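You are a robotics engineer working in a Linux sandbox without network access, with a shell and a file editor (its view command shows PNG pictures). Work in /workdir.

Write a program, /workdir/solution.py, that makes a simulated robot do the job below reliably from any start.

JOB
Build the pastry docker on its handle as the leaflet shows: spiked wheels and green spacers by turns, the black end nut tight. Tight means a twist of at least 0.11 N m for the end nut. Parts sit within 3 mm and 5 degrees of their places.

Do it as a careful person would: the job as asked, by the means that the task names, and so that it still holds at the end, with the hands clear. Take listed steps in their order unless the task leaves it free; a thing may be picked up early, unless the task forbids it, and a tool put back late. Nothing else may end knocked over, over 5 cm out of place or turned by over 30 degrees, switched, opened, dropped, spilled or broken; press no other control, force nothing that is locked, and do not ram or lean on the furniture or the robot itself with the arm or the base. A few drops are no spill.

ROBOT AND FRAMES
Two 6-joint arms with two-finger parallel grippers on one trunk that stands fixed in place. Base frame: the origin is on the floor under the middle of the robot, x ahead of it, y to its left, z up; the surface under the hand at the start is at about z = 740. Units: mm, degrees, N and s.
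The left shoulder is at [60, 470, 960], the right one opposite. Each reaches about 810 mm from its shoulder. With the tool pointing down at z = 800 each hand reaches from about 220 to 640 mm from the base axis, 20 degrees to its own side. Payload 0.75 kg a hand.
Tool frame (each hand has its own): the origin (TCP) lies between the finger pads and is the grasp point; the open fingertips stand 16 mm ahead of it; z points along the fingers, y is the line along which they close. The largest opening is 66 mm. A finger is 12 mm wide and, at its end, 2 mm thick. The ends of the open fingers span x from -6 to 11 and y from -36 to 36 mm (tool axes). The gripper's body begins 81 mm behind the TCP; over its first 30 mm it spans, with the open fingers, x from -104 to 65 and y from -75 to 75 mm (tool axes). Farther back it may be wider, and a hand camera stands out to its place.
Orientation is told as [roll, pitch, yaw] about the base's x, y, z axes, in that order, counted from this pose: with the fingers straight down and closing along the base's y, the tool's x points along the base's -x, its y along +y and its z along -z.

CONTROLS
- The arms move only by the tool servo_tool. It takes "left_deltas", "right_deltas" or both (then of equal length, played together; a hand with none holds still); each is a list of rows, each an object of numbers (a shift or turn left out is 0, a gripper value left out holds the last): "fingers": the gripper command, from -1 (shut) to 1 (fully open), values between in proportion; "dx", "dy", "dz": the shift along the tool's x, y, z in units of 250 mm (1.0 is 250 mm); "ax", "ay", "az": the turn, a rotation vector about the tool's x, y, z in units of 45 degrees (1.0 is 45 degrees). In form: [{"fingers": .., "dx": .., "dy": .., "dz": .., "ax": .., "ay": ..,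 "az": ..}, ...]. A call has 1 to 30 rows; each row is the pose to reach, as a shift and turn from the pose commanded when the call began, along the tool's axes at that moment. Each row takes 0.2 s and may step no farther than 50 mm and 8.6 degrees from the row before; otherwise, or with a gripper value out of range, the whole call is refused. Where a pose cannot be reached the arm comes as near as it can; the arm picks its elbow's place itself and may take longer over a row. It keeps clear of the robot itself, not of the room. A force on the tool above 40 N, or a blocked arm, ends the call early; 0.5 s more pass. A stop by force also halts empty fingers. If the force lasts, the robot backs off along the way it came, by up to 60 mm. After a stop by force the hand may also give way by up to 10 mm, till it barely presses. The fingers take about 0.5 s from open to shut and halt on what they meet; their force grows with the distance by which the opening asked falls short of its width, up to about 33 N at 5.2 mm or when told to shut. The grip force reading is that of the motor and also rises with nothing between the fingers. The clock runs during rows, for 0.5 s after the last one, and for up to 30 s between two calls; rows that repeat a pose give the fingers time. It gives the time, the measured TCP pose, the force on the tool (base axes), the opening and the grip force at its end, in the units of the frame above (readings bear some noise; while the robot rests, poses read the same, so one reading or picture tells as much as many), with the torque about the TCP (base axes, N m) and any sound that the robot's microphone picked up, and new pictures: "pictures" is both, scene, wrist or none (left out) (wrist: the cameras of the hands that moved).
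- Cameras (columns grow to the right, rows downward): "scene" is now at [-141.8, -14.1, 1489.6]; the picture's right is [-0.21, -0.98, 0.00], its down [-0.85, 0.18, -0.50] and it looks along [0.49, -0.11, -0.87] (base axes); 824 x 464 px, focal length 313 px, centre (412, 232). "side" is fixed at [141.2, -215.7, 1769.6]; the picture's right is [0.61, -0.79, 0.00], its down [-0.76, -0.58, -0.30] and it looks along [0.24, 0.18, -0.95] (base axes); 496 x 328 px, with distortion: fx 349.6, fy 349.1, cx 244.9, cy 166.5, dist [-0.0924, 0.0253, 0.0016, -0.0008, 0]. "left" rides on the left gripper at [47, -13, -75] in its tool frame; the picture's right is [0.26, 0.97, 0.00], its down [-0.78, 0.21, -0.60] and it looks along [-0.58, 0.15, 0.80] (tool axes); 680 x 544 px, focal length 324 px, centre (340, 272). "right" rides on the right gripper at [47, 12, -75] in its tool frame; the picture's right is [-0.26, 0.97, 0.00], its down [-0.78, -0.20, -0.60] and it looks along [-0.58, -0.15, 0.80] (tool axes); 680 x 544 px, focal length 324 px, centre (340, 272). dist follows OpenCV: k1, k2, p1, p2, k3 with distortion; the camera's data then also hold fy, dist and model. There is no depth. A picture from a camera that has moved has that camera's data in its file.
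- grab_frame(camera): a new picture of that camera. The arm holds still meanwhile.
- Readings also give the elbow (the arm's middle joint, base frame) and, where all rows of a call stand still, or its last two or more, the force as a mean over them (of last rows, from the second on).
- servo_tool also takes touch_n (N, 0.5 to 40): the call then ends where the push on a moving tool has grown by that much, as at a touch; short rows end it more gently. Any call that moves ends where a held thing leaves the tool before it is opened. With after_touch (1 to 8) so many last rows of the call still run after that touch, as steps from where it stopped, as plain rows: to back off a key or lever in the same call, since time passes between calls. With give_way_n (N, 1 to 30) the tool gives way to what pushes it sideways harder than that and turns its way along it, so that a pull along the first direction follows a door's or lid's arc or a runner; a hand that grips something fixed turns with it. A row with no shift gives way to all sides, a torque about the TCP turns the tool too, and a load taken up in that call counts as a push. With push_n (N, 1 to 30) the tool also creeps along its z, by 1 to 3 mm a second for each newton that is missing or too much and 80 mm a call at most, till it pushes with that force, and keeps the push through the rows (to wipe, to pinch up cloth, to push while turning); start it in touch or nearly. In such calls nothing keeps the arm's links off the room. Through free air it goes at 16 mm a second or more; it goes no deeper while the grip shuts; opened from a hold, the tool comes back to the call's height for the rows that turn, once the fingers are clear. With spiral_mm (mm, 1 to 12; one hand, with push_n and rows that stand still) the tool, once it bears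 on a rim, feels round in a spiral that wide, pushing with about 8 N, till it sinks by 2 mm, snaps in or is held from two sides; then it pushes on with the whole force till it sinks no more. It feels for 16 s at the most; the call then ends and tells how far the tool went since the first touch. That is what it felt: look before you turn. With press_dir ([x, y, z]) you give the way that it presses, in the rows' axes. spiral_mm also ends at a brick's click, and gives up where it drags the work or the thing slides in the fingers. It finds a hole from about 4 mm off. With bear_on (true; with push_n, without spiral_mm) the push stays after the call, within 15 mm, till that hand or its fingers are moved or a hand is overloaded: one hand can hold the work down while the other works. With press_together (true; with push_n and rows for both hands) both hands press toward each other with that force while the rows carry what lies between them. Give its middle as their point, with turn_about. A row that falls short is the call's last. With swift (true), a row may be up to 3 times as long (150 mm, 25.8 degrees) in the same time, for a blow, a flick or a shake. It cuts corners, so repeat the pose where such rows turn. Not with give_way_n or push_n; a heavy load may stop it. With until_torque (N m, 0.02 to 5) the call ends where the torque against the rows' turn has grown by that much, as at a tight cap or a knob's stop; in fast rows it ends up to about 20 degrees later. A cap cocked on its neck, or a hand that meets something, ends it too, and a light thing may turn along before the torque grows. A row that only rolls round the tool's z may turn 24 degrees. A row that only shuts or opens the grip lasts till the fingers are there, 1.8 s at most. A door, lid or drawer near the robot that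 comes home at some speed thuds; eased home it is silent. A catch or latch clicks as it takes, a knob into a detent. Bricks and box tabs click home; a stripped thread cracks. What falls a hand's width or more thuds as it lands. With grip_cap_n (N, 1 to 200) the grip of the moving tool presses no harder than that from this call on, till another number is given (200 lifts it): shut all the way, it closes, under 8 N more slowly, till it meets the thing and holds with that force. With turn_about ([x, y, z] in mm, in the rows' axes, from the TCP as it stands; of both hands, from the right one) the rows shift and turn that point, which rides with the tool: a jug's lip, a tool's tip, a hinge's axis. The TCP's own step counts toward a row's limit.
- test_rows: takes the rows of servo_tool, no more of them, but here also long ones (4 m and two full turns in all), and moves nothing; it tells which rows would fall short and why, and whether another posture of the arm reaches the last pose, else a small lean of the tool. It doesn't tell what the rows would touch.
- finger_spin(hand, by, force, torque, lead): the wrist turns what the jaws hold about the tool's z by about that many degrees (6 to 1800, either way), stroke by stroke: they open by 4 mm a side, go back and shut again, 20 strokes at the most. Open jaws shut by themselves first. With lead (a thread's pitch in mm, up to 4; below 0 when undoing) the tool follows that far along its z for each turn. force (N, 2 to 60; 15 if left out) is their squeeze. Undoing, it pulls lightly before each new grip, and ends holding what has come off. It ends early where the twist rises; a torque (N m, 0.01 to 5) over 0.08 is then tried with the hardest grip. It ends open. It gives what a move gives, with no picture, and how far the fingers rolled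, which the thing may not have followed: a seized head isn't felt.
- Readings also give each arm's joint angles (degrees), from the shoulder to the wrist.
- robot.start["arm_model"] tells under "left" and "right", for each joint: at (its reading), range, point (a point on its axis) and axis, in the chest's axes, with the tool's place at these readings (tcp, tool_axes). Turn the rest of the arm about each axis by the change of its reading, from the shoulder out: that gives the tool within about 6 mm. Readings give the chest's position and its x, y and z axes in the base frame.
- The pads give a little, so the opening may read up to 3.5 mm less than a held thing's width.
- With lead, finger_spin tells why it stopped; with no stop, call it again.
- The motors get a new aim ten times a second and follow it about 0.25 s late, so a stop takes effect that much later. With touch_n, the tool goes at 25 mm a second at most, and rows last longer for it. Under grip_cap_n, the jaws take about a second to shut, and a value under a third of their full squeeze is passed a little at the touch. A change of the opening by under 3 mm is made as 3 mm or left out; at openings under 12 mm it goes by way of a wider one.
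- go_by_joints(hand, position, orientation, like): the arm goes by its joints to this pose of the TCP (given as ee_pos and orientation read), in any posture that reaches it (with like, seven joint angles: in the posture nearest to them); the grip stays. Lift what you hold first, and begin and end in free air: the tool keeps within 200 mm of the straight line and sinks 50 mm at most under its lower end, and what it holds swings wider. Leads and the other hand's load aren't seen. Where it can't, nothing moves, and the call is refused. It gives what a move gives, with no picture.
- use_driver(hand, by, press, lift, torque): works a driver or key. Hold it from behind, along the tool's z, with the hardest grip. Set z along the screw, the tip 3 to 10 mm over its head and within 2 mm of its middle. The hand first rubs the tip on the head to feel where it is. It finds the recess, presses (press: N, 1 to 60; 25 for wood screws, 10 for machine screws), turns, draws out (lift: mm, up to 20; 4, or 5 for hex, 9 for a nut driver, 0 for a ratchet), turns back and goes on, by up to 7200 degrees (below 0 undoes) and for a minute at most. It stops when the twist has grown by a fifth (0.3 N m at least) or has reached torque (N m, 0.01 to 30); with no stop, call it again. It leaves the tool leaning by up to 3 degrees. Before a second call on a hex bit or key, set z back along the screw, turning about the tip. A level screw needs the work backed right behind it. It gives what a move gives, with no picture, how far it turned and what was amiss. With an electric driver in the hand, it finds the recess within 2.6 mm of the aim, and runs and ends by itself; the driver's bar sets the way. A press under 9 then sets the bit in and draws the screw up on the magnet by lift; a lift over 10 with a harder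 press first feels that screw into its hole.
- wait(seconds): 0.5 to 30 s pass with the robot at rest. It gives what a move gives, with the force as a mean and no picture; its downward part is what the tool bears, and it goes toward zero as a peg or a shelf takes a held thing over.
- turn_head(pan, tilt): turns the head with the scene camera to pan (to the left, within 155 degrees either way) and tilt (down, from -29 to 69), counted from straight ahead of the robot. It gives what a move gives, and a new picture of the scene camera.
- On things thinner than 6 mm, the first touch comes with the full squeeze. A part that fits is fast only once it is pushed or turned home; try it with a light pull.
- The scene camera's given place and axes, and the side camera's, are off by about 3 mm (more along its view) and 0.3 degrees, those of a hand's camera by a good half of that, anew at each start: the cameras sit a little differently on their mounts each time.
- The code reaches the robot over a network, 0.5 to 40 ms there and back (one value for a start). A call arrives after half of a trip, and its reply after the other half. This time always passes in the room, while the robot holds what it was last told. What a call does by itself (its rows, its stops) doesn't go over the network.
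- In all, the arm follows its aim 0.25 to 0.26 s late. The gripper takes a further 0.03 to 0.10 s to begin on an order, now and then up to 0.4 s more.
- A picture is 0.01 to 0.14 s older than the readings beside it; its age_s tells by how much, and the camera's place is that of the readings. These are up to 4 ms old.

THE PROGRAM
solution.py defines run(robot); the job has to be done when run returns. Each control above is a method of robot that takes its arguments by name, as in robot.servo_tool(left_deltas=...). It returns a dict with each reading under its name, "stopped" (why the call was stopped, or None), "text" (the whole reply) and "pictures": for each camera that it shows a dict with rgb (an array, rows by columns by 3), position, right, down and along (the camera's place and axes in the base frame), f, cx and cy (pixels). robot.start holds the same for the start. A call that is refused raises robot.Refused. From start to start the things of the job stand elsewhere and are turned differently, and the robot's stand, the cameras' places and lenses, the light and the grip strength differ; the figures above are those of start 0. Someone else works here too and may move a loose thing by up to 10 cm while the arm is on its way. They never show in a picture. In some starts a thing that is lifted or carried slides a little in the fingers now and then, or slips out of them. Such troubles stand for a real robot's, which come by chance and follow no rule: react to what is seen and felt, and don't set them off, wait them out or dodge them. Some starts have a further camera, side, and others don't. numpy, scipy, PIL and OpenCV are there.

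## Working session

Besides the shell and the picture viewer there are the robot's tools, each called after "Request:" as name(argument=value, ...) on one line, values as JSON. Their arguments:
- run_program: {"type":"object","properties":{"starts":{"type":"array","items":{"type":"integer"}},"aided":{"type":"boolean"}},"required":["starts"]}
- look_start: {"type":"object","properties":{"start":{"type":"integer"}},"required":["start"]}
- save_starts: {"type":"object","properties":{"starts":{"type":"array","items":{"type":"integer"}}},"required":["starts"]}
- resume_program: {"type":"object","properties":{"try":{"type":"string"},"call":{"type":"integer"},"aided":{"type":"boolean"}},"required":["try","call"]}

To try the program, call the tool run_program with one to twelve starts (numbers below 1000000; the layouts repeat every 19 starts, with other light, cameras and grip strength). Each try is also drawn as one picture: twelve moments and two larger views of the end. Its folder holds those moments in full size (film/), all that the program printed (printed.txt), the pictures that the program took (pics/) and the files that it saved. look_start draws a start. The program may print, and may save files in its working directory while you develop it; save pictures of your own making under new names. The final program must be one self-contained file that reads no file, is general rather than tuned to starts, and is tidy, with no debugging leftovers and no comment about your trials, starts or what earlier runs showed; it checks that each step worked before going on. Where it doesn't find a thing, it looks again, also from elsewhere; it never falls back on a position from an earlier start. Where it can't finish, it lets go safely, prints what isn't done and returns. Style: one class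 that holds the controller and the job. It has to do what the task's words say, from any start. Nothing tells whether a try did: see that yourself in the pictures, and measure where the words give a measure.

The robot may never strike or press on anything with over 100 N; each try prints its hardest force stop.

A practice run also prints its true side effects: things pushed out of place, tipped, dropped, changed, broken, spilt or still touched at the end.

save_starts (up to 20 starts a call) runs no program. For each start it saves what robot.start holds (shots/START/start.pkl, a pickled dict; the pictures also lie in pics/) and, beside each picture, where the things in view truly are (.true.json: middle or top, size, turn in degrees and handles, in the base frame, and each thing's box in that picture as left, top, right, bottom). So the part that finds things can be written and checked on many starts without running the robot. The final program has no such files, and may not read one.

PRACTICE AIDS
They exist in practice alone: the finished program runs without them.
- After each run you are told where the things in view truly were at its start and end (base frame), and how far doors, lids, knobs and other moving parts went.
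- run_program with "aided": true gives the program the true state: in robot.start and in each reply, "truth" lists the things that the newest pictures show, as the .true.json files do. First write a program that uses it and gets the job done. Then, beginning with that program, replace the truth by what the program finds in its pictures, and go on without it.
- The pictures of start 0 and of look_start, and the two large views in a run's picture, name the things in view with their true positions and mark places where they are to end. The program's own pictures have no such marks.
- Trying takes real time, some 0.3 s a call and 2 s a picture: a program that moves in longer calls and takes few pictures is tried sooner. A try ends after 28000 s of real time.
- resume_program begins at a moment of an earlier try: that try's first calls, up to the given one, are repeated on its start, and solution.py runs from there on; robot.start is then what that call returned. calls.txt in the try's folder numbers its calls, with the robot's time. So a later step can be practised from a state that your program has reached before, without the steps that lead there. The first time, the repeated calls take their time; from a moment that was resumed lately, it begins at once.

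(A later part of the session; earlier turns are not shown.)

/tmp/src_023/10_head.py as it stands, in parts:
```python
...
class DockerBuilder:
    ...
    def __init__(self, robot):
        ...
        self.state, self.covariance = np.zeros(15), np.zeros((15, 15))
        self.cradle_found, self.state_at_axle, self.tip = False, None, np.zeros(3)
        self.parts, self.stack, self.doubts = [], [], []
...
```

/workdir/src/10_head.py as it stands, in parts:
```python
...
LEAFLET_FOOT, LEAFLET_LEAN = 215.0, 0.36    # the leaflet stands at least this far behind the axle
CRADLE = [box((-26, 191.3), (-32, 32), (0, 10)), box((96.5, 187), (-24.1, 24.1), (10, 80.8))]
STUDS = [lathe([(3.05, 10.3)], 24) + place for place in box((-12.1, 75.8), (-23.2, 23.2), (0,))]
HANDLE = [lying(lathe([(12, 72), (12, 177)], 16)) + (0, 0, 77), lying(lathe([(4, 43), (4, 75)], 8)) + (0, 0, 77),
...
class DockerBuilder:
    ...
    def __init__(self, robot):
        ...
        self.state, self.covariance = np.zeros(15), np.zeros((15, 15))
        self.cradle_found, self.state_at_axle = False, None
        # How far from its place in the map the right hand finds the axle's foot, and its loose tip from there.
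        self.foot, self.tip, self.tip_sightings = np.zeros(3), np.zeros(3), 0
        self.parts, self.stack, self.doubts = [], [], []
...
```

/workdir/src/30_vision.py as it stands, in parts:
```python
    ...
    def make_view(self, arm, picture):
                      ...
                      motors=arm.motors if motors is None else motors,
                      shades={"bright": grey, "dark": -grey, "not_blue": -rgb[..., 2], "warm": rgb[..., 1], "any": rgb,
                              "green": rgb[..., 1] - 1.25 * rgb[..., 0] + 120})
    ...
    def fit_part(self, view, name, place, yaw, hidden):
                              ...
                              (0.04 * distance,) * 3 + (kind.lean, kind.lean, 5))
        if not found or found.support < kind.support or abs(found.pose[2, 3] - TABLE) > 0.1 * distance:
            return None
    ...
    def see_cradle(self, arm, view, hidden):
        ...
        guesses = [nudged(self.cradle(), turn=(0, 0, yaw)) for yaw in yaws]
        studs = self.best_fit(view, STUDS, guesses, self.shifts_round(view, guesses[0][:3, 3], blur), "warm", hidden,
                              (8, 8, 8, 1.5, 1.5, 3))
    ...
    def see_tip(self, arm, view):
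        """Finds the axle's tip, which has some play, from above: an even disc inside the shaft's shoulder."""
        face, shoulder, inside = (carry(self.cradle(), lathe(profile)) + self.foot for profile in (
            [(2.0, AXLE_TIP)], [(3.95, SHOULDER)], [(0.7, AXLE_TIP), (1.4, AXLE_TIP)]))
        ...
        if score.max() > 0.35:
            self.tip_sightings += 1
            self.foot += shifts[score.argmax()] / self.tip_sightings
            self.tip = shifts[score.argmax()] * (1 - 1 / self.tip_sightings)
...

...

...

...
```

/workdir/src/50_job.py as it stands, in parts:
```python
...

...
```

```bash
cd /workdir && python3 - <<'EOF'
import sys; sys.path.insert(0,'dev')
from edit import *
sub('src/10_head.py',
 ("self.cradle_found, self.state_at_axle = False, None\n        # How far from its place in the map the right hand finds the axle's foot, and its loose tip from there.\n        self.foot, self.tip, self.tip_sightings = np.zeros(3), np.zeros(3), 0","self.cradle_found, self.state_at_axle, self.tip = False, None, np.zeros(3)"),
 ("box((-12.1, 75.8), (-23.2","box((-11.3, 76.6), (-23.2"),
 ("CRADLE = [box((-26, 191.3), (-32, 32), (0, 10)), box((96.5, 187),","CRADLE = [box((-25.2, 192), (-32, 32), (0, 10)), box((97.3, 188),"))
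sub('src/30_vision.py',
 ("(carry(self.cradle(), lathe(profile)) + self.foot for","(carry(self.cradle(), lathe(profile)) for"),
 ("            self.tip_sightings += 1\n            self.foot += shifts[score.argmax()] / self.tip_sightings\n            self.tip = shifts[score.argmax()] * (1 - 1 / self.tip_sightings)\n","            self.tip = shifts[score.argmax()]\n"),
 ('''"warm": rgb[..., 1], ''',''),('''blur), "warm", hidden''','''blur), "bright", hidden'''))
between('src/30_vision.py','    def see_on_stack(','    def came_along(','''    def see_on_stack(self, arm, view, name):
        """Whether a part of a kind lies round the axle, right on top of the stack."""
        place = self.on_axle(self.stack_top())
        shaft = carry(self.cradle(), lathe([(5, self.stack_top() + KINDS[name].height), (6, AXLE_TIP)])) + self.tip
        guesses = [pose(place, rotation((0, 0, yaw))) for yaw in range(0, 30 if name == "wheel" else 1, 3)]
        found = self.best_fit(view, KINDS[name].bodies, guesses, self.shifts_round(view, place, 4, 0.01),
                              "any" if name == "wheel" else KINDS[name].shade,
                              self.hand_cover(arm, view) | self.cover(view, [shaft]), (3, 3, 3, 1.5, 1.5, 3))
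        self.stack_score = found and (found.support, *(found.pose[:3, 3] - place))
        return bool(found) and found.support > 0.66 and np.abs(found.pose[:3, 3] - place).max() < 5.5

''')
sub('src/50_job.py',
 ("[2, 3] - self.on_axle(0)[2]","[2, 3] - TABLE"),
 (" + self.foot + self.tip *"," + self.tip *"),
 ("self.on_axle(NUT_SEAT)[2]]","TABLE + NUT_SEAT]"),
 ("self.on_axle(NUT_SEAT + 2)[2]:","TABLE + NUT_SEAT + 2:"))
EOF
./mk.sh dev; cat > dev/t43.py <<'EOF'
from t42 import *
import re
for run in sorted(glob.glob('runs/'+sys.argv[1]+'*')):
    d=load(run[5:]); b=measured(d); c=true_cradle(d); res={}
    for n in map(int,re.findall(r'\[(\d+) t=\d+\]   stack',open(run+'/log.txt').read())):
        l=d['at'][n]; arm=step(b,l); view=b.snap(arm)
        on=[t['centre'][2] for t in l['truth'] if t['name'] in NAME and np.linalg.norm(np.array(t['centre'][:2])-c[:2])<5]
        count=int(round((max(on)-769)/9.9)) if on else 0
        for k in (count-1,count):
            if 0<=k<9:
                b.stack=ORDER[:k]; b.tip=np.zeros(3); r=b.see_on_stack(arm,view,ORDER[k]); s=b.stack_score or (0,0,0,0)
                res.setdefault((ORDER[k],k<count),[]).append((*s,r))
                if r!=(k<count): print('WRONG',run,n,k,count,np.array(s))
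    print(run[5:],end=' ')
    for (name,yes),v in sorted(res.items()):
        v=np.array(v,float)
        if yes: print(name,'yes: min %.2f off %.1f %.1f |'%(v[:,0].min(),np.abs(v[:,1:3]).max(),np.abs(v[:,3]).max()),end=' ')
        else: w=v[np.abs(v[:,1:4]).max(1)<7]; print(name,'no: max %.2f |'%w[:,0].max(initial=0),end=' ')
    print()
EOF
python3 dev/t43.py 024; cat > dev/t44.py <<'EOF'
from replay import *
import re
# parts that moved while no hand held them
for run in sorted(glob.glob('runs/'+sys.argv[1]+'*')):
    d=pickle.load(open(run+'/log.pkl','rb')); txt=open(run+'/log.txt').read()
    for m in re.finditer(r'PICK (\w+) \[(.*?)\](?:(?!PICK).)*?\[(\d+) t=\d+\] look (\w+) at (\[.*?\])[^\n]*\nSetback: the \w+ is not where',txt,re.S):
        p=np.array(m[2].split(),float); l=[l for l in d['looks'] if l['n']==int(m[3])][0]
        c=[t for t in l['truth'] if NAME.get(t['name'])==m[1]]
        t=min(c,key=lambda t:np.linalg.norm(p-t['centre'][:2])) if c else None
        print(run[5:],m[3],m[1],p,m[4],m[5],t and (t['centre'],t['tilt']))
EOF
python3 dev/t44.py "02[34]" | grep -v 023_start29
```

```text
1486 solution.py
023_start22 24 wheel [274.1  69.6] right [276.4  67.2 814.4] moved [ 0.1 -1.3 -0.1 -0.2  0.1  0.1] cradle True [ 2.6 -6.1 -0. ]  w[ 4 -6] w[ 3 -5] w[ 4 -5] map nnsssswwwww 0.5s
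[25 t=34]   move right 3 to [276.7  67.2 781. ] miss [-0.  -2.4 -5.5 -0.6 -0.1  0.1] F [ -7.3 -15.7   1.4] 
[26 t=34] look right at [276.8  65.  776.1] moved [ 0.2  0.3  0.6  0.1 -0.  -0.1] cradle True [ 2.5 -6.3 -0. ]  w[ 2 -5] map nnsssswwwww 0.4s
[27 t=36]   move right 4 to [276.3  67.4 757. ] miss [ 2.6  3.6  5.9  0.9 -0.5  0. ] F [1.1 2.3 3. ] 
[28 t=37]   move right 1 to [276.3  67.4 757. ] miss [ 0.9  0.1 -0.2  0.  -0.1  0. ] F [3.7 9.3 6.8] 
[29 t=38]   fingers right 0 -> 51.4 24.8 F [3.4 7.2 5.9] 
[30 t=40]   move right 4 to [276.3  67.4 792. ] miss [ 1.7  0.   0.3 -0.4 -0.  -0.1] F [ 1.6  3.  -4.6] [270.0, 73.0, 780.0]
[31 t=40]   held True 0.81 [ 5.4 -0.2 17. ] change [ 0.3 -0.2  0.2 -0.2  0.1 -0.1] opening 51.4
[31 t=40] picked right yaw -15 pitch 0 cost -10
[31 t=40] THREAD
[32 t=44]   move right 13 to [ 375.5 -102.2  897. ] miss [ 0.2  0.7  1.4  0.5  0.1 -0.1] F [0.6 2.5 3.9] [369.0, -97.0, 887.0]
[33 t=44]   held True 0.86 [ 5.5 -0.2 16.8] change [ 0.1  0.  -0.2 -0.3 -0.4 -0.2] opening 51.4
[33 t=44]   tip [-1.2 -0.6  0. ] True [78. 40.] [([417.0, -102.0, 812.0], 0)]
[34 t=45]   move right 3 to [341.7 -95.4 894.8] miss [ 0.2 -1.4  1.3  0.5  0.1 -0.1] F [ 7.3  8.9 -0.7] [335.0, -94.0, 885.0]
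[35 t=46]   move right 1 to [341.7 -95.4 893.3] miss [-1.4 -1.6  0.7 -0.1  0.1 -0.2] F [-4.4 -7.  -0.6] [333.0, -94.0, 883.0]
[36 t=47]   move right 1 to [341.7 -95.4 893.3] miss [-1.7 -0.9 -1.5 -0.2  0.3  0.1] F [-6.7 -8.2 -1.3] [333.0, -94.0, 881.0]
[37 t=48]   move right 1 to [341.7 -95.4 893.3] miss [-0.1  0.5  1.2 -0.  -0.   0.1] F [-1.6 -3.2 -2.5] [335.0, -92.0, 883.0]
[38 t=48]   move right 1 to [340.5 -96.4 882.8] miss [ 0.5  1.1  1.3  0.4 -0.3  0. ] F [-1.1 -0.8  2.4] [334.0, -93.0, 873.0]
[39 t=51]   move right 10 to [342.3 -95.3 797.8] miss [-0.7  1.6  0.6 -0.1  0.2  0.3] F [1.5 2.  3.3] [335.0, -92.0, 787.0]
[40 t=52]   fingers right 66.0 -> 66.0 0.1 F [2.3 1.9 6.7] 
[41 t=54]   move right 7 to [339.9 -96.1 900. ] miss [-0.9 -0.8 -1.4  0.2 -0.2 -0.2] F [-0.7 -1.3 -5.5] 
[41 t=54] IS_ON_AXLE
[42 t=54]   stack wheel True [0.0, 1.0]
[42 t=54] is_on_axle -> True
[42 t=54] PICK spacer [ 289.8 -159.4] right yaw 0 pitch 0 cost 2
[43 t=56]   move right 8 to [ 294.1 -159.4  817. ] miss [-0.3  0.4 -0.7  0.2 -0.   0.2] F [1.5 1.4 2.5] 
[44 t=56] look right at [ 294.8 -160.4  818. ] moved [ 0.9 -1.4  1.7 -0.2  0.4 -0.2] cradle True [ 2.2 -4.  -0.1]  s[ 2 -4] s[ 1 -5] s[ 1 -5] s[ 1 -4] n[ 2 -6] map nnsssswwww 0.5s
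[45 t=58]   fingers right 36.0 -> 36.0 0.2 F [0.3 0.  2.5] 
[46 t=59]   move right 3 to [ 294.3 -157.7  781. ] miss [ 1.1  1.  -0.3 -0.1  0.3 -0.1] F [0.7 1.1 3.3] 
[47 t=59] look right at [ 295.6 -156.8  779.9] moved [ 0.3 -0.1 -0.9 -0.1  0.   0. ] cradle False [ 2.5 -3.8 -0.1]  s[ 2 -3] s[ 1 -3] map nnsssswwww 0.6s
[48 t=61]   move right 4 to [ 294.6 -157.5  757. ] miss [ 0.3  0.3  0.2 -0.2 -0.1 -0.2] F [2.1 1.5 3.8] 
[49 t=62]   fingers right 0 -> 18.0 24.9 F [ 2.1  3.4 10.4] 
[50 t=63]   move right 4 to [ 294.6 -157.5  792. ] miss [-0.4 -0.7 -0.2  0.1 -0.2  0.1] F [-1.4  0.  -6.1] [288.0, -155.0, 780.0]
[51 t=63]   held True 1.0 [ 4.3 -0.2 16.9] change [-0.3 -0.2 -0.3  0.   0.  -0.5] opening 18.0
[51 t=63] picked right yaw 0 pitch 0 cost -12
[51 t=63] THREAD
[52 t=66]   move right 10 to [ 375.3 -100.3  896.9] miss [-2.  -0.4 -1.1 -0.1 -0.   0. ] F [-0.3 -0.3  2.9] [367.0, -95.0, 884.0]
[53 t=67]   move right 1 to [ 374.9 -100.8  896.9] miss [-0.7 -1.  -2.1 -0.3  0.1 -0. ] F [-7.  -8.1 -1.1] [368.0, -98.0, 884.0]
[54 t=67]   held True 1.0 [ 4.4 -0.3 17. ] change [ 0.  -0.1  0.1  0.   0.  -0.3] opening 18.0
[54 t=67]   tip [-0.4  1.8  0. ] True [76. 36.] [([418.0, -102.0, 812.0], 1)]
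[55 t=68]   move right 3 to [341.4 -93.  895. ] miss [ 0.6  0.3  0.4  0.3 -0.3  0.1] F [ 7.4  9.9 -0.5] [336.0, -90.0, 884.0]
[56 t=69]   move right 1 to [341.4 -93.  893.5] miss [-1.2  0.2 -0.4 -0.   0.1  0.1] F [-5.2 -8.  -0.5] [334.0, -90.0, 882.0]
[57 t=70]   move right 1 to [341.4 -93.  893.5] miss [-0.2  0.8  1.6 -0.   0.1  0. ] F [-1.4 -1.8 -0.8] [335.0, -89.0, 884.0]
[58 t=70]   move right 1 to [341.4 -93.  893.5] miss [ 0.3  1.4  1.4  0.2 -0.1  0. ] F [0.4 1.  0.5] [336.0, -89.0, 884.0]
[59 t=71]   move right 1 to [341.4 -93.  893.5] miss [ 0.3  1.4  1.4  0.2 -0.1  0. ] F [2.5 5.  1.5] [336.0, -89.0, 884.0]
[60 t=72]   move right 1 to [341.4 -93.  893.5] miss [ 0.3  1.4  1.4  0.2 -0.1  0. ] F [2.7 4.6 1.4] [336.0, -89.0, 884.0]
[61 t=73]   move right 1 to [341.4 -93.  893.5] miss [-0.   0.1  0.2  0.1 -0.   0.1] F [3.9 5.8 2.1] [335.0, -90.0, 882.0]
[62 t=74]   move right 1 to [340.4 -94.2 883. ] miss [ 0.6 -0.4 -0.4  0.  -0.  -0.1] F [-1.3 -1.5  2.4] [335.0, -92.0, 871.0]
[63 t=76]   move right 9 to [341.3 -94.5 803. ] miss [-0.3 -0.2 -1.2 -0.2  0.3  0.1] F [0.8 2.1 3.1] [335.0, -92.0, 791.0]
[64 t=77]   fingers right 66.0 -> 65.8 0.1 F [ 0.8 -0.2 -0.1] 
[65 t=79]   move right 7 to [340.7 -93.7 900. ] miss [ 0.9 -1.7 -2.2 -0.3  0.  -0.1] F [-0.2 -0.5 -4.5] 
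[65 t=79] IS_ON_AXLE
[66 t=79]   stack spacer True [0.81, 1.0]
[66 t=79] is_on_axle -> True
[66 t=79] PICK wheel [429.2  92.4] left yaw 13 pitch 0 cost 37
[67 t=80]   move right 1 to [341.6 -95.3 915. ] miss [-0.3 -1.6 -0.8  0.1 -0.1 -0.2] F [-1.3 -1.1 -4.4] 
[68 t=83]   move right 11 to [ 270. -340.  980.] miss [0.6 2.9 0.9 0.3 0.3 0.1] F [5.8 4.4 0.5] 
[69 t=87]   move left 14 to [433.4  93.4 817. ] miss [-0.8  1.3 -0.4  0.   0.1 -0. ] F [-8.3  8.6  2.2] 
[70 t=87] look left at [432.6  94.2 817.3] moved [ 0.1 -0.5  0.7 -0.  -0.1  0. ] cradle False [ 2.  -4.1 -0.1]  w[ 4 -4] map nnssswwww 0.4s
[71 t=88]   move left 3 to [433.   93.7 781. ] miss [-0.8  0.6 -0.9  0.3  0.2  0.1] F [-1.4  2.9  3.1] 
[72 t=88] look left at [431.9  94.1 780.2] moved [-0.4 -0.1  0.1  0.1  0.  -0. ] cradle False [ 1.8 -3.9 -0. ]  w[ 4 -4] map nnssswwww 0.4s
[73 t=90]   move left 4 to [432.8  94.  757. ] miss [-0.  -0.9  1.4 -0.2 -0.3 -0. ] F [ 1.7 -1.6  2.6] 
[74 t=91]   move left 1 to [432.8  94.  757. ] miss [-1.  -0.1  0.4  0.1  0.  -0.1] F [-9.6  9.5  2. ] 
[75 t=92]   fingers left 0 -> 51.4 25.1 F [-7.8  9.   0.9] 
[76 t=94]   move left 4 to [432.8  94.  792. ] miss [-0.5 -0.9  0.3  0.   0.   0. ] F [ 2.5 -1.3 -4.9] [335.0, -92.0, 789.0]
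[77 t=94]   held True 0.92 [ 3.3  0.1 17.2] change [ 0.   0.1 -0.2 -0.1 -0.5  0. ] opening 51.4
[77 t=94] picked left yaw 13 pitch 0 cost 17
[77 t=94] SET_DOWN
[78 t=96]   move left 5 to [325.2  30.7 792.2] miss [ 0.9  0.2 -0.8  0.3  0.2  0.1] F [  6.6 -12.1  -4.7] [335.0, -92.0, 789.0]
[79 t=96] look left at [326.1  30.8 791.4] moved [0. 0. 0. 0. 0. 0.] cradle False [ 1.8 -3.9 -0. ]  map nnssswww 0.3s
[79 t=96]   held True 0.92 [ 3.   0.1 17.5] change [-0.3  0.   0.3  0.3 -0.2  0. ] opening 51.4
[80 t=98]   move left 6 to [325.   30.6 757.5] miss [ 1.  -0.3  2.   0.1 -0.1  0. ] F [ 1.3 -2.9  2.2] [335.0, -92.0, 789.0]
[81 t=99]   move left 1 to [325.   30.6 757.5] miss [ 0.8  0.  -0.2  0.2 -0.1  0.1] F [ 0.3 -0.2  2.5] [335.0, -92.0, 789.0]
[82 t=100]   fingers left 66.0 -> 66.0 0.0 F [-0.4  0.3  3.2] 
[83 t=102]   move left 5 to [325.   30.6 817.5] miss [-0.7  1.6 -1.3  0.2 -0.   0. ] F [-1.1  0.3 -5.1] 
[84 t=102] look left at [325.3  30.4 816.7] moved [ 1.  -1.7  0.5 -0.2 -0.4 -0.8] cradle True [ 2.4 -3.9 -0.1]  w[ 5 -6] w[ 6 -7] map nnssswwww 0.4s
[84 t=102] PICK wheel [414.6   3.6] right yaw -105 pitch 0 cost 32
[85 t=104]   move left 4 to [325.3  30.4 915. ] miss [ 0.  -0.  -1.1 -0.1  0.  -0.1] F [-0.5 -0.4 -3.9] 
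[86 t=107]   move left 13 to [270. 340. 980.] miss [ 0.3 -2.7 -0.7 -0.6  0.   0.2] F [ 6.2 -4.8  1.9] 
[87 t=112]   move right 19 to [413.5  -0.6 817. ] miss [-0.7 -3.1 -1.  -0.7  0.2 -0. ] F [-10.7 -15.1   0. ] 
[88 t=112] look right at [414.3  -6.6 817.2] moved [ 1.5 -2.9  1.2  0.   0.7 -0.6] cradle True [-0.5 -5.7 -0.2]  w[ 4 -7] w[ 3 -6] w[ 3 -7] s[-1 -5] map nnssswwww 0.5s
[89 t=114]   move right 3 to [411.4   0.1 781. ] miss [ 1.1 -1.6 -1.9 -0.2  0.2 -0.1] F [ -7.3 -10.2   1.4] 
[90 t=114] look right at [412.1  -0.4 780. ] moved [-0.4  1.1  0.9  0.1 -0.1 -0. ] cradle True [-1.  -6.  -0.3]  w[ 3 -6] map nnssswwww 0.5s
[91 t=115]   move right 4 to [411.3   1.1 757. ] miss [1.4 0.5 1.1 0.  0.  0.2] F [-11.3 -15.5   5.1] 
[92 t=116]   move right 1 to [411.3   1.1 757. ] miss [ 0.6  1.4  1.4  0.1 -0.1 -0.3] F [11.1 15.3 -4.2] 
[93 t=117]   move right 1 to [411.3   1.1 757. ] miss [ 0.6  1.2  1.9  0.2 -0.4 -0.2] F [13.2 16.6 -3.4] 
[94 t=118]   move right 1 to [411.9   2.4 758.9] miss [-0.1 -0.3  0.3  0.1 -0.1  0.1] F [-6.6 -9.4 -1.3] 
[95 t=119]   fingers right 0 -> 50.9 24.5 F [-3.1 -6.3 -0.5] 
[96 t=120]   move right 4 to [411.3   1.1 792. ] miss [-0.   0.2  0.  -0.1  0.1  0.2] F [-0.9 -0.3 -5.4] [335.0, -92.0, 789.0]
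[97 t=120]   held True 0.84 [ 4.1 -0.1 18. ] change [ 1.  -0.1 -1.2  1.3  0.6  0.5] opening 50.9
[97 t=120] picked right yaw -105 pitch 0 cost 12
[97 t=120] THREAD
[98 t=125]   move right 17 to [ 372.6 -100.3  898. ] miss [-0.8  0.9  1.   0.4 -0.3  0. ] F [ 8.5 10.6 -0.6] [366.0, -95.0, 885.0]
[99 t=126]   move right 1 to [375.7 -98.4 898. ] miss [-1.  -1.4 -0.3 -0.1  0.3  0. ] F [-7.9 -8.6 -1.3] [369.0, -96.0, 885.0]
[100 t=126]   held True 0.84 [ 3.9 -0.3 18.3] change [-0.2 -0.2  0.3 -1.3 -0.7 -0.5] opening 50.9
[100 t=126]   tip [-0.2 -0.6  0. ] True [76. 36.] [([418.0, -102.0, 812.0], 0)]
[101 t=127]   move right 3 to [341.1 -95.5 896.3] miss [ 1.8  1.   0.3  0.2 -0.1 -0.1] F [ 7.3  8.  -0.9] [337.0, -91.0, 884.0]
[102 t=128]   move right 1 to [341.1 -95.5 894.9] miss [ 0.6  0.7  0.6  0.2 -0.1 -0. ] F [ 7.8  9.5 -0.2] [336.0, -92.0, 883.0]
[103 t=129]   move right 1 to [340.7 -96.2 884.4] miss [ 0.1  0.1  1.7  0.2 -0.3  0. ] F [-0.9 -1.   1.7] [335.0, -93.0, 873.0]
[104 t=131]   move right 8 to [340.9 -95.5 814.3] miss [-0.7 -0.2 -0.2 -0.2  0.1  0.1] F [1.4 2.5 3. ] [335.0, -93.0, 802.0]
[105 t=132]   fingers right 66.0 -> 66.0 0.1 F [1.9 1.9 3.2] 
[106 t=134]   move right 6 to [340.9 -96.1 900. ] miss [-0.3 -0.3 -1.7  0.  -0.1 -0.1] F [-1.1 -0.6 -5.1] 
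[106 t=134] IS_ON_AXLE
[107 t=134]   stack wheel True [0.0, 1.0]
[107 t=134] is_on_axle -> True
[107 t=134] PICK spacer [ 391.9 -240.5] right yaw 0 pitch 0 cost 0
[108 t=137]   move right 11 to [ 396.2 -240.5  817. ] miss [-2.1  1.6  0.2  0.5  0.4 -0.1] F [2.4 2.4 3.4] 
[109 t=137] look right at [ 391.9 -241.4  818.5] moved [-2.3 -2.5  1.3 -0.1  0.1 -0.2] cradle False [ 2.2 -3.  -1.1]  s[-2 -7] n[-2 -8] map nnssswww 0.4s
[110 t=138]   fingers right 36.0 -> 36.0 0.1 F [1.8 1.1 2.5] 
[111 t=139]   move right 3 to [ 396.3 -240.7  781. ] miss [-0.5  0.7 -0.5  0.2  0.  -0.2] F [-5.  -3.2  2.4] 
[112 t=139] look right at [ 395.9 -240.2  780. ] moved [ 0.1 -0.2 -0.5  0.   0.  -0. ] cradle False [ 2.2 -3.  -1.1]  s[-2 -7] map nnssswww 0.4s
[113 t=141]   move right 4 to [ 396.4 -240.6  757. ] miss [ 1.   1.1  0.7  0.4 -0.3 -0.1] F [0.5 0.4 3.3] 
[114 t=142]   fingers right 0 -> 16.8 24.8 F [-1.6 -0.5  4.6] 
[115 t=144]   move right 4 to [ 396.4 -240.6  792. ] miss [-0.4 -0.9 -0.9  0.1 -0.1 -0.3] F [ 0.2 -0.3 -4.7] [335.0, -93.0, 799.0]
[116 t=144]   held True 1.0 [ 5.5 -0.2 18.2] change [ 0.1 -0.2  0.5  0.   0.   0.3] opening 16.8
[116 t=144] picked right yaw 0 pitch 0 cost -20
[116 t=144] THREAD
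[117 t=146]   move right 8 to [ 375.8 -101.1  898.2] miss [ 0.1 -4.5 -2.1 -0.6  0.2 -0.3] F [-6.7 -8.1 -0.6] [370.0, -99.0, 883.0]
[118 t=146]   held True 0.98 [ 5.6 -0.2 17.9] change [ 0.1  0.  -0.3  0.  -0.   0.1] opening 16.8
[118 t=146]   tip [-0.6 -2.   0. ] True [80. 29.] [([418.0, -102.0, 812.0], 1)]
[119 t=147]   move right 3 to [342.4 -96.7 895.9] miss [ 2.6  1.   2.3 -0.3 -0.3 -0.1] F [ 7.6  9.6 -0.7] [338.0, -93.0, 886.0]
[120 t=148]   move right 1 to [342.4 -96.7 894.4] miss [ 1.1  1.6  1.3  0.2 -0.1 -0.1] F [ 6.6 10.  -1.3] [336.0, -92.0, 884.0]
[121 t=149]   move right 1 to [342.4 -96.7 894.4] miss [ 1.1  0.4  1.6  0.1 -0.2 -0. ] F [ 5.9  8.3 -0.7] [336.0, -93.0, 884.0]
[122 t=150]   move right 1 to [342.4 -96.7 894.4] miss [ 0.3 -0.5 -0.9 -0.1 -0.2 -0.1] F [1.1 2.1 3.9] [335.0, -94.0, 881.0]
[123 t=150]   move right 1 to [341.8 -98.4 883.9] miss [-0.4 -0.3  0.   0.   0.1  0. ] F [-2.7 -4.5  1.6] [334.0, -96.0, 872.0]
[124 t=152]   move right 7 to [342.4 -96.1 823.9] miss [ 0.   1.3  0.6 -0.2  0.3 -0.2] F [1.5 1.7 3.6] [335.0, -93.0, 813.0]
[125 t=153]   fingers right 66.0 -> 65.8 0.1 F [2.2 2.2 1.9] 
[126 t=155]   move right 6 to [340.5 -97.5 900. ] miss [ 0.8 -1.  -1.6 -0.1 -0.  -0.1] F [-1.3 -0.2 -4.7] 
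[126 t=155] IS_ON_AXLE
[127 t=155]   stack spacer True [0.8, 1.0]
[127 t=155] is_on_axle -> True
[127 t=155] PICK wheel [321.2  28.1] right yaw 12 pitch 0 cost 2
[128 t=158]   move right 11 to [325.4  29.  817. ] miss [-1.2  1.2 -0.7 -0.1 -0.   0.3] F [1.5 2.2 2.9] 
[129 t=158] look right at [322.7  28.5 818.1] moved [-1.4 -1.7  1.8 -0.   0.1  0.5] cradle True [ 1.9 -2.5 -1.2]  w[ 2 -6] w[ 4 -6] map nnsswww 0.4s
[130 t=160]   move right 3 to [325.   29.2 781. ] miss [ 0.2 -1.1 -0.1  0.1 -0.1  0.3] F [-0.4 -1.   2.6] 
[131 t=160] look right at [325.5  27.9 779.7] moved [ 0.2 -0.1 -1.2 -0.2 -0.   0. ] cradle False [ 2.1 -2.4 -1.1]  w[ 2 -6] map nnsswww 0.4s
[132 t=162]   move right 4 to [324.8  29.1 757. ] miss [ 1.3  0.5  2.5  0.1 -0.2 -0.2] F [-2.9 -5.8  2.6] 
[133 t=162]   move right 1 to [324.8  29.1 757. ] miss [ 0.9 -0.3  0.3 -0.1 -0.  -0. ] F [-2.9 -7.2  3.9] 
[134 t=164]   fingers right 0 -> 51.4 25.0 F [ 6.  11.5 10.4] 
[135 t=165]   move right 4 to [324.8  29.1 792. ] miss [ 0.3 -1.5  0.3 -0.3  0.1 -0.2] F [-1.2 -2.  -4.3] [335.0, -93.0, 809.0]
[136 t=165]   held True 0.88 [ 5.7 -0.2 16.7] change [ 0.5 -0.2 -0.6 -0.2 -0.3  0. ] opening 51.4
[136 t=165] picked right yaw 13 pitch 0 cost -18
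[136 t=165] THREAD
[137 t=169]   move right 12 to [ 375.3 -101.9  896.7] miss [-1.3  2.7 -0.2  0.1  0.   0.1] F [0.8 2.8 3. ] [369.0, -94.0, 885.0]
[138 t=170]   move right 1 to [ 375.5 -102.2  896.7] miss [-0.2  1.5  0.2  0.3 -0.2 -0. ] F [6.9 9.1 0.2] [368.0, -97.0, 886.0]
[139 t=170]   held True 0.87 [ 5.6 -0.1 16.9] change [-0.1  0.1  0.3 -0.2  0.3  0.2] opening 51.4
[139 t=170]   tip [-0.2 -1.2  0. ] True [73. 28.] [([418.0, -102.0, 812.0], 0)]
[140 t=171]   move right 3 to [342.8 -96.  894.9] miss [ 0.4 -1.6  0.5  0.1  0.  -0. ] F [ 7.3  9.9 -0.6] [336.0, -95.0, 884.0]
[141 t=172]   move right 1 to [342.8 -96.  893.4] miss [ 0.2 -0.3 -0.9  0.1  0.  -0. ] F [-5.7 -7.2 -0.3] [336.0, -94.0, 881.0]
[142 t=172]   move right 1 to [342.1 -97.4 882.9] miss [-0.2  0.3  1.   0.1 -0.   0. ] F [-1.8 -2.1  1. ] [335.0, -95.0, 873.0]
[143 t=174]   move right 6 to [342.6 -95.8 832.9] miss [-0.7 -0.8 -0.6 -0.   0.2  0. ] F [1.6 1.8 3.1] [335.0, -94.0, 821.0]
< truncated lines 153-2147 >
...   0. ] F [ 0.3  0.3 -4.5] 
[195 t=240]   move right 11 to [ 270. -340.  980.] miss [ 1.5  1.3  0.9  0.6 -0.2  0. ] F [5.8 4.5 1.5] 
[196 t=244]   move left 13 to [502.4 186.  818.9] miss [-2.1  0.6 -0.7 -0.2  0.5  0.1] F [-7.9  6.   1.8] 
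[197 t=244] look left at [501.9 188.1 818.8] moved [ 1.6  1.5  0.6 -0.  -0.1  0.2] cradle False [ 1.9 -4.1  0.2]  w[ 7 -1] map nnw 0.5s
[198 t=245]   move left 3 to [501.3 186.2 782.9] miss [ 0.1 -0.6 -0.2 -0.2  0.3  0.2] F [0.2 0.4 2.9] 
[199 t=245] look left at [501.5 185.7 782.5] moved [ 0.1  0.1 -0.2 -0.   0.   0.1] cradle False [ 1.9 -4.1  0.2]  w[ 6 -1] map nnw 0.4s
[200 t=247]   move left 4 to [501.1 186.1 758.9] miss [-0.3 -0.6  1.1 -0.2  0.3  0. ] F [ 1.6 -1.6  2.6] 
[201 t=248]   move left 1 to [501.1 186.1 758.9] miss [ 0.5 -0.6  0.7 -0.2 -0.2  0.2] F [ 2.4 -2.   2.6] 
[202 t=249]   fingers left 0 -> 52.8 32.8 F [ 3.2 -2.9  3.7] 
[203 t=251]   move left 4 to [501.1 186.1 793.9] miss [-0.5  0.6  0.5  0.1 -0.   0.2] F [ 0.4  0.5 -4.4] [357.0, -88.0, 848.0]
[204 t=251]   held True 0.8 [ 7.5  0.1 17.9] change [ 0.4  0.1 -0.6 -0.2  0.  -0.1] opening 52.8
[204 t=251] picked left yaw 13 pitch -15 cost 29
[204 t=251] SET_DOWN
[205 t=254]   move left 10 to [324.6  30.4 794.2] miss [ 0.2  1.5 -2.7  0.4 -0.5 -0. ] F [-4.3 11.   1.6] [357.0, -88.0, 848.0]
[206 t=254] look left at [324.8  32.  791.4] moved [0. 0. 0. 0. 0. 0.] cradle False [ 1.9 -4.1  0.2]  map nn 0.4s
[206 t=254]   held True 0.8 [ 7.5  0.1 17.9] change [ 0.  -0.   0.  -0.   0.1  0. ] opening 52.8
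[207 t=256]   move left 6 to [324.6  30.5 759.2] miss [ 1.6  0.3  0.6  0.6 -0.2 -0.1] F [-4.9 10.2  3.4] [357.0, -88.0, 848.0]
[208 t=258]   fingers left 66.0 -> 65.8 0.1 F [ 1.7 -2.  -0.5] 
[209 t=259]   move left 4 to [324.6  30.5 819.2] miss [ 0.2  1.2 -0.1  0.2 -0.1  0.1] F [ 0.8  1.8 -5.5] 
[210 t=259] look left at [324.9  31.7 819.5] moved [ 0.   0.   0.4  0.  -0.  -0. ] cradle False [ 1.9 -4.1  0.2]  w[ 6 -2] map nnw 0.4s
[210 t=259] PICK wheel [324.1  30.1] right yaw -3 pitch 0 cost 0
[211 t=261]   move left 4 to [324.9  31.7 915. ] miss [-0.6  1.1 -1.6 -0.1 -0.1 -0.3] F [ 0.   2.3 -4.9] 
[212 t=264]   move left 13 to [270. 340. 980.] miss [ 1.6 -3.8  0.7 -0.8 -0.5  0.1] F [ 6.5 -3.6  0.4] 
[213 t=269]   move right 18 to [328.4  29.9 817. ] miss [ 0.1 -0.4 -1.2 -0.4 -0.3 -0.2] F [0.9 2.5 3.2] 
[214 t=269] look right at [327.3  29.4 816. ] moved [-1.2 -0.1  0.2 -0.4  0.2 -0.1] cradle True [ 1.8 -4.3  0.2]  w[ 3 -2] map nnw 0.4s
[215 t=270]   move right 3 to [325.3  29.9 781. ] miss [ 0.3 -1.7  0.4 -0.4 -0.3 -0. ] F [-0.7 -2.2  2.8] 
[216 t=270] ([258.0, -36.0, 745.0], 0)
023_start32 235 wheel [289.8  38.1] right [292.4  38.6 816.5] ([254.0, 33.0, 745.0], 0)
024_start21 24 wheel [404.1 -29.8] right [407.1 -35.4 813.8] moved [-0.8 -4.4 -2.5  0.3  1.2  0.5] cradle True [ 2.  -5.5  0.8]  w[ 1 -4] w[ 2 -4] map nsssswwwww 0.4s
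[25 t=34]   move right 3 to [402.2 -35.5 781. ] miss [-0.6 -1.7  0.2  0.2  0.1 -0.2] F [2.2 3.4 2.6] 
[26 t=34] look right at [401.4 -37.4 781.5] moved [-0.2 -0.1  0.2  0.2  0.   0. ] cradle True [ 1.9 -5.3  0.8]  w[ 1 -4] w[ 2 -3] map nsssswwwww 0.4s
[27 t=36]   move right 5 to [402.  -35.2 757. ] miss [-1.  -2.  -0.3 -0.3  0.4 -0.2] F [-6.5 -8.5  4.6] 
[28 t=37]   move right 1 to [402.  -35.2 757. ] miss [-0.5 -1.1 -0.3 -0.4  0.   0.1] F [-10.4 -13.    4.9] 
[29 t=38]   fingers right 0 -> 51.2 30.8 F [-3.  -3.6  2.7] 
[30 t=40]   move right 4 to [402.  -35.2 792. ] miss [-0.2 -0.9 -1.8 -0.2 -0.1  0.1] F [-1.3 -1.8 -5.6] [397.0, -31.0, 778.0]
[31 t=40]   held True 0.83 [ 4.3  0.1 17.3] change [ 0.3  0.1  0.6 -1.8  0.7 -0.3] opening 51.2
[31 t=40] picked right yaw -7 pitch 0 cost -19
[31 t=40] THREAD
[32 t=42]   move right 7 to [ 409.8 -156.2  897.3] miss [ 0.6  2.6  1.8  0.1 -0.2 -0.2] F [ 8.1  8.3 -1.2] [406.0, -150.0, 886.0]
[33 t=43]   move right 1 to [ 415.2 -151.8  897.3] miss [-0.8  0.4  0.5 -0.1  0.3  0.3] F [-8.7 -7.8 -1. ] [407.0, -152.0, 883.0]
[34 t=43]   held True 0.86 [ 4.1 -0.  17.4] change [-0.2 -0.1  0.1  1.3 -0.7  0.3] opening 51.2
[34 t=43]   tip [-0. -0.  0.] True [70. 43.] [([452.0, -156.0, 812.0], 0)]
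[35 t=45]   move right 4 to [ 377.1 -148.4  895.4] miss [ 2.3 -1.   1.7  0.1 -0.1 -0. ] F [ 7.9  7.4 -0.4] [372.0, -151.0, 881.0]
[36 t=45]   move right 1 to [ 377.1 -148.4  893.9] miss [ 0.8  0.5  0.4  0.3 -0.1  0. ] F [1.4 0.5 4.1] [370.0, -150.0, 879.0]
[37 t=46]   move right 1 to [ 376.7 -149.1  883.4] miss [-0.6  0.5  0.   0.1 -0.  -0.1] F [-0.2 -1.1  1.5] [368.0, -151.0, 869.0]
[38 t=48]   move right 9 to [ 376.8 -148.8  806.4] miss [ 0.6  1.5  0.3  0.1 -0.1  0. ] F [1.8 3.9 2.2] [369.0, -150.0, 793.0]
[39 t=49]   fingers right 66.0 -> 66.0 0.1 F [2.9 1.5 3.4] 
[40 t=51]   move right 7 to [ 376.7 -148.8  900. ] miss [-0.8 -1.  -2.2 -0.3 -0.1 -0.1] F [-0.5 -2.4 -5.5] 
[40 t=51] IS_ON_AXLE
[41 t=51]   stack wheel True [0.0, 1.0, 0.88, 2.78, 1.17, 4.21]
[41 t=51] is_on_axle -> True
[41 t=51] PICK spacer [ 298.1 -173.9] right yaw -15 pitch 0 cost 2
[42 t=53]   move right 5 to [ 302.3 -175.   817. ] miss [ 0.1  1.3 -0.2  0.3 -0.3  0. ] F [ 5.5  6.5 -2.3] 
[43 t=53] ([397.0, -31.0, 745.0], 0)
024_start35 24 wheel [401.2 -20.9] right [406.1 -20.  815.6] moved [ 1.   0.2 -0.2 -0.1 -0.3  0. ] cradle False [ 0.8 -2.1 -0. ]  w[ 3 -3] w[ 2 -2] map nsssswwwww 0.5s
[25 t=34]   move right 3 to [405.9 -21.3 781. ] miss [-1.1  0.8 -0.3 -0.2 -0.1 -0.1] F [1.6 1.9 2.6] 
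[26 t=34] look right at [404.7 -20.8 781.6] moved [-0.1 -0.3  0.9  0.   0.  -0. ] cradle False [ 0.5 -2.4 -0. ]  w[ 3 -3] w[ 1 -2] map nsssswwwww 0.5s
[27 t=36]   move right 5 to [405.5 -21.6 757. ] miss [-1.3 -0.6  0.4 -0.4 -0.1  0.1] F [-1.  -1.3  3.1] 
[28 t=37]   fingers right 0 -> 51.4 27.9 F [-3.1 -3.7  9.6] 
[29 t=39]   move right 4 to [405.5 -21.6 792. ] miss [-0.6 -1.1 -0.5 -0.2  0.1  0.2] F [-1.1 -0.7 -5. ] [400.0, -20.0, 779.0]
[30 t=39]   held True 0.86 [ 2.9 -0.2 17.3] change [-0.2 -0.2 -0.1  0.3 -0.4 -0.1] opening 51.4
[30 t=39] picked right yaw -9 pitch 0 cost -19
[30 t=39] THREAD
[31 t=41]   move right 7 to [ 418.2 -133.7  897.3] miss [-0.5  0.9 -0.2  0.3  0.2  0. ] F [ 8.5  9.7 -2.1] [413.0, -131.0, 885.0]
[32 t=41]   held True 0.85 [ 2.9 -0.2 17.2] change [ 0.   0.  -0.1 -0.5 -0.3 -0.2] opening 51.4
[32 t=41]   tip [-0. -0.  0.] True [74. 41.] [([462.0, -135.0, 812.0], 0)]
[33 t=43]   move right 4 to [ 380.9 -131.   895.2] miss [ 1.8 -0.6 -0.2  0.4 -0.1 -0.1] F [8.1 8.9 0.1] [379.0, -130.0, 883.0]
[34 t=44]   move right 1 to [ 380.9 -131.   893.7] miss [ 0.6 -0.5  1.   0.2 -0.3 -0.1] F [-4.  -5.4  0.8] [378.0, -130.0, 883.0]
[35 t=44]   move right 1 to [ 380.3 -132.7  883.2] miss [-0.9  0.3 -1.2 -0.2  0.2  0. ] F [-4.3 -5.5  0. ] [376.0, -131.0, 870.0]
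[36 t=47]   move right 9 to [ 380.6 -131.3  806.2] miss [ 0.5  0.5  1.  -0.1  0.  -0. ] F [1.4 2.  3. ] [378.0, -130.0, 796.0]
[37 t=48]   fingers right 66.0 -> 65.9 0.0 F [2.7 2.3 2.5] 
[38 t=50]   move right 7 to [ 381.7 -131.2  900. ] miss [ 0.2  1.2 -0.5  0.1 -0.2  0. ] F [-0.8  0.1 -4.5] 
[38 t=50] IS_ON_AXLE
[39 t=50]   stack wheel True [0.0, 1.0, 0.84, 0.19, 0.26, 1.42]
[39 t=50] is_on_axle -> True
[39 t=50] PICK spacer [ 378.5 -250.8] right yaw 0 pitch 0 cost 0
[40 t=52]   move right 10 to [ 382.8 -250.8  817. ] miss [ 0.3  0.4  0.9  0.3 -0.   0. ] F [0.7 2.2 2.5] 
[41 t=52] look right at [ 382.7 -251.1  818.7] moved [-0.4 -0.7  0.8 -0.1  0.1  0. ] cradle True [ 1.4 -2.5 -0. ]  s[-1 -2] s[-1 -3] n[ 0 -3] map nsssswwww 0.4s
[42 t=54]   fingers right 36.0 -> 36.0 0.1 F [-1.4 -0.2  1.9] 
[43 t=55]   move right 3 to [ 382.5 -251.3  781. ] miss [ 1.4  0.4  0.  -0.1  0.1  0. ] F [2.8 1.  3.3] 
[44 t=55] look right at [ 383.8 -250.9  780.7] moved [-0.1 -0.  -0.4 -0.   0.   0.1] cradle True [ 1.6 -2.4  0. ]  s[-1 -2] map nsssswwww 0.4s
[45 t=57]   move right 4 to [ 382.8 -251.4  757. ] miss [ 0.6  0.8  0.1  0.1 -0.   0. ] F [1.9 1.3 2.7] 
[46 t=58]   fingers right 0 -> 16.8 27.6 F [-1.2 -2.8  4.5] 
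[47 t=59]   move right 4 to [ 382.8 -251.4  792. ] miss [-1.   0.6 -0.6  0.1  0.2  0.1] F [-0.8 -0.4 -6.6] [377.0, -248.0, 779.0]
[48 t=59]   held True 1.0 [ 4.7 -0.2 17.3] change [-0.2 -0.2  0.2 -0.   0.   0.6] opening 16.8
[48 t=59] picked right yaw 0 pitch 0 cost -20
[48 t=59] THREAD
[49 t=62]   move right 7 to [ 417.1 -134.   898.7] miss [ 0.9 -2.7 -3.8 -0.2  0.2 -0.5] F [-7.4 -7.6 -0.6] [413.0, -135.0, 883.0]
[50 t=62]   move right 1 to [ 416.8 -134.1  898.7] miss [-0.3 -1.2  0.2 -0.3 -0.  -0.1] F [ 2.1  1.5 -3.9] [412.0, -134.0, 887.0]
[51 t=62]   held True 0.97 [ 4.7 -0.2 17.3] change [ 0.  -0.1 -0.   0.1  0.1  0.6] opening 16.8
[51 t=62]   tip [-0.   0.7  0. ] True [83. 37.] [([461.0, -135.0, 812.0], 1)]
[52 t=64]   move right 3 to [ 382.6 -129.2  896.7] miss [-0.3  1.9  1.7 -0.2 -0.4  0. ] F [ 8.9  7.8 -0.8] [377.0, -126.0, 887.0]
[53 t=64]   move right 1 to [ 382.6 -129.2  895.2] miss [-1.6  0.9  0.  -0.  -0.   0.1] F [1.8 2.2 4.1] [376.0, -128.0, 884.0]
[54 t=65]   move right 1 to [ 382.6 -129.2  895.2] miss [-1.5 -0.2 -0.3 -0.1  0.1  0.1] F [-7.6 -7.1 -1.2] [376.0, -129.0, 883.0]
[55 t=66]   move right 1 to [ 382.6 -129.2  895.2] miss [ 0.3 -0.4 -0.6  0.  -0.1  0.1] F [-2.6 -3.5  1.4] [378.0, -129.0, 883.0]
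[56 t=66]   move right 1 to [ 382.  -130.6  884.7] miss [ 0.9  0.8  1.6  0.3 -0.2  0.1] F [-0.4  0.2  3.6] [378.0, -129.0, 875.0]
[57 t=69]   move right 9 to [ 382.3 -129.9  807.7] miss [ 0.7  0.1  0.8 -0.2  0.1 -0.1] F [0.7 1.2 2.7] [378.0, -129.0, 797.0]
[58 t=70]   fingers right 66.0 -> 65.9 0.0 F [2.2 1.7 3.7] 
[59 t=72]   move right 7 to [ 381.7 -129.8  901.4] miss [ 0.8 -0.1 -0.6  0.1 -0.1 -0.1] F [-0.1  1.  -5.7] 
[59 t=72] IS_ON_AXLE
[60 t=72]   stack spacer True [0.8, 1.0]
[60 t=72] is_on_axle -> True
[60 t=72] PICK wheel [ 269.6 -103.1] right yaw 14 pitch 0 cost 2
[61 t=74]   move right 6 to [ 273.8 -102.1  817. ] miss [ 1.1 -1.1 -0.7 -0.  -0.3 -0.2] F [1.4 1.7 1.9] 
[62 t=74] look right at [ 276.  -103.4  815.6] moved [ 1.1 -0.2 -0.6 -0.1  0.2  0.2] cradle True [ 1.7 -2.6  0.1]  w[ 2 -2] map nssswwww 0.4s
[63 t=76]   move right 3 to [ 274.1 -102.5  781. ] miss [ 0.4  0.5  0.9 -0.1 -0.2 -0.1] F [1.6 0.6 3.2] 
[64 t=76] look right at [ 274.4 -102.   782.5] moved [-0.2 -0.   0.6  0.   0.1 -0. ] cradle True [ 1.7 -2.8  0.1]  w[ 2 -1] map nssswwww 0.4s
[65 t=78]   move right 5 to [ 273.9 -102.4  757. ] miss [ 0.3 -0.2  0.9 -0.2  0.  -0.2] F [1.2 0.9 2.6] 
[66 t=79]   fingers right 0 -> 50.9 27.8 F [1.7 4.  9.8] 
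[67 t=81]   move right 4 to [ 273.9 -102.4  792. ] miss [ 0.6 -0.2  0.1 -0.1 -0.1  0.4] F [-0.5 -1.2 -5.6] [378.0, -129.0, 789.0]
[68 t=81]   held True 0.85 [ 3.7 -0.2 18.8] change [-0.8 -0.2  1.   0.1  0.1  0.3] opening 50.9
[68 t=81] picked right yaw 14 pitch 0 cost -18
[68 t=81] THREAD
[69 t=84]   move right 11 to [ 417.2 -133.   900.2] miss [-1.4  0.5 -0.8  0.1  0.5  0.2] F [-1.9 -1.8  2.2] [411.0, -131.0, 886.0]
[70 t=84]   held True 0.85 [ 3.9 -0.2 18.5] change [ 0.2  0.1 -0.3 -0.6 -0.1 -0.2] opening 50.9
[70 t=84]   tip [-0.1  0.7  0. ] True [78. 46.] [([461.0, -135.0, 812.0], 1)]
[71 t=85]   move right 3 to [ 381.6 -129.1  898. ] miss [ 1.2  0.2 -0.2  0.2 -0.1  0. ] F [ 7.8  7.8 -1.7] [379.0, -128.0, 884.0]
[72 t=86]   move right 1 to [ 381.6 -129.1  896.5] miss [0.1 0.2 0.3 0.2 0.  0. ] F [ 4.3  4.3 -0.2] [378.0, -128.0, 883.0]
[73 t=87]   move right 1 to [ 380.6 -130.1  886. ] miss [-0.4 -0.1 -0.7 -0.   0.   0. ] F [-6.2 -6.1 -0.8] [376.0, -129.0, 872.0]
[74 t=89]   move right 8 to [ 381.4 -129.8  816. ] miss [0.3 0.2 1.2 0.  0.1 0. ] F [2.2 1.7 2.7] [377.0, -128.0, 804.0]
[75 t=90]   fingers right 66.0 -> 65.9 0.1 F [2.7 1.8 3.3] 
[76 t=92]   move right 6 to [ 381.5 -129.5  901.4] miss [-0.2 -0.  -0.5  0.2 -0.1  0. ] F [-0.6  0.  -3.9] 
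[76 t=92] IS_ON_AXLE
[77 t=92]   stack wheel True [0.0, 1.0, 0.78, -0.07, -0.16, 0.46]
[77 t=92] is_on_axle -> True
[77 t=92] PICK spacer [ 495.9 -353.3] right yaw -30 pitch 0 cost 4
[78 t=95]   move right 11 to [ 499.6 -355.4  817. ] miss [-0.4  2.8  0.2  0.3  0.2  0.2] F [1.6 0.8 3.3] 
[79 t=95] look right at [ 499.5 -353.3  817.8] moved [ 0.2 -0.8  0.7 -0.  -0.  -0.1] cradle False [ 1.5 -2.4  0. ]  s[ 0 -3] map nssswww 0.5s
[80 t=96]   fingers right 36.0 -> 35.8 0.0 F [-3.4  0.4  1.2] 
[81 t=98]   move right 3 to [ 499.9 -355.3  781. ] miss [-0.1  1.1 -0.6  0.5  0.2 -0.2] F [3.  0.7 3.3] 
[82 t=98] look right at [ 499.8 -354.3  780.4] moved [ 0.1 -0.1  0.   0.  -0.  -0. ] cradle False [ 1.4 -2.4  0. ]  s[ 0 -3] map nssswww 0.5s
[83 t=99]   move right 4 to [ 499.8 -355.3  757. ] miss [-0.9  1.2  0.3  0.5  0.1 -0.2] F [ 0.5 -0.5  3.9] 
[84 t=100]   fingers right 0 -> 17.9 28.0 F [ 0.1 -1.2  9.9] 
[85 t=102]   move right 4 to [ 499.8 -355.3  792. ] miss [-0.4  0.  -2.3  0.1  0.3  0.1] F [-1.1  0.  -5.2] [377.0, -129.0, 799.0]
[86 t=102]   held True 1.0 [ 2.7 -0.2 17.3] change [-0.2 -0.2  0.  -0.  -0.   1.7] opening 17.8
[86 t=102] picked right yaw -30 pitch 0 cost -16
[86 t=102] THREAD
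[87 t=105]   move right 11 to [ 416.8 -132.3  898.7] miss [ 1.5 -1.8  0.7 -0.2 -0.7 -0.3] F [ 0.5 -0.8 -5.3] [415.0, -132.0, 887.0]
[88 t=105]   held True 1.0 [ 2.9 -0.1 17. ] change [ 0.2  0.1 -0.3  0.1  0.1  0.1] opening 17.8
[88 t=105]   tip [-0.8  1.2  0. ] True [78. 32.] [([461.0, -135.0, 812.0], 1)]
[89 t=106]   move right 4 to [ 379.8 -128.4  896.4] miss [ 1.4 -1.5  1.4 -0.2 -0.6 -0.3] F [ 8.4  7.9 -1.2] [378.0, -129.0, 886.0]
[90 t=107]   move right 1 to [ 379.8 -128.4  894.9] miss [ 0.  -1.   0.3 -0.3 -0.2  0. ] F [-4.1 -4.3  0.1] [377.0, -128.0, 883.0]
[91 t=108]   move right 1 to [ 378.7 -130.6  884.4] miss [ 0.5 -0.2  1.9  0.1 -0.3  0. ] F [-2.4 -2.9  2.1] [376.0, -130.0, 875.0]
[92 t=110]   move right 7 to [ 379.8 -129.3  824.4] miss [ 0.8  0.3  0.4 -0.5  0.   0.1] F [0.7 1.  4.4] [377.0, -128.0, 813.0]
[93 t=111]   fingers right 66.0 -> 65.8 0.1 F [-3.3 -3.5  1.7] 
[94 t=112]   move right 6 to [ 380.6 -128.6  901.4] miss [-0.6  0.2 -1.3 -0.   0.1  0.2] F [ 0.  -1.5 -5.3] 
[94 t=112] IS_ON_AXLE
[95 t=112]   stack spacer True [0.8, 1.0]
[95 t=112] is_on_axle -> True
[95 t=112] PICK wheel [321.   68.7] left yaw -1 pitch 0 cost 35
[96 t=113]   move right 1 to [ 380.  -128.5  915. ] miss [-0.1 -0.3 -1.2 -0.  -0.  -0. ] F [-1.2  0.1 -4.5] 
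[97 t=116]   move right 10 to [ 270. -340.  980.] miss [ 2.   2.   1.2  0.5 -0.2 -0.1] F [6.4 3.8 0.2] 
[98 t=119]   move left 13 to [325.3  68.6 817. ] miss [ 0.8  1.3  0.8  0.3 -0.2  0. ] F [-6.5  9.   1.4] 
[99 t=119] look left at [327.   70.4 818.6] moved [ 0.9  0.4  0.8  0.  -0.   0.1] cradle False [ 1.2 -2.3  0. ]  w[ 2 -2] map nsswww 0.4s
[100 t=121]   move left 3 to [324.9  68.7 781. ] miss [ 0.3 -0.3  0.   0.3 -0.  -0.4] F [ 1.2 -2.   3.4] 
[101 t=121] ([400.0, -19.0, 745.0], 0)Traceback (most recent call last):
  File "/workdir/dev/t43.py", line 11, in <module>
    b.stack=ORDER[:k]; b.tip=np.zeros(3); r=b.see_on_stack(arm,view,ORDER[k]); s=b.stack_score or (0,0,0,0)
                                            ~~~~~~~~~~~~~~^^^^^^^^^^^^^^^^^^^
  File "/workdir/dev/core.py", line 819, in see_on_stack
    found = self.best_fit(view, KINDS[name].bodies, guesses, self.shifts_round(view, place, 4, 0.01),
                                                             ~~~~~~~~~~~~~~~~~^^^^^^^^^^^^^^^^^^^^^^
TypeError: DockerBuilder.shifts_round() takes 3 positional arguments but 4 were given
```

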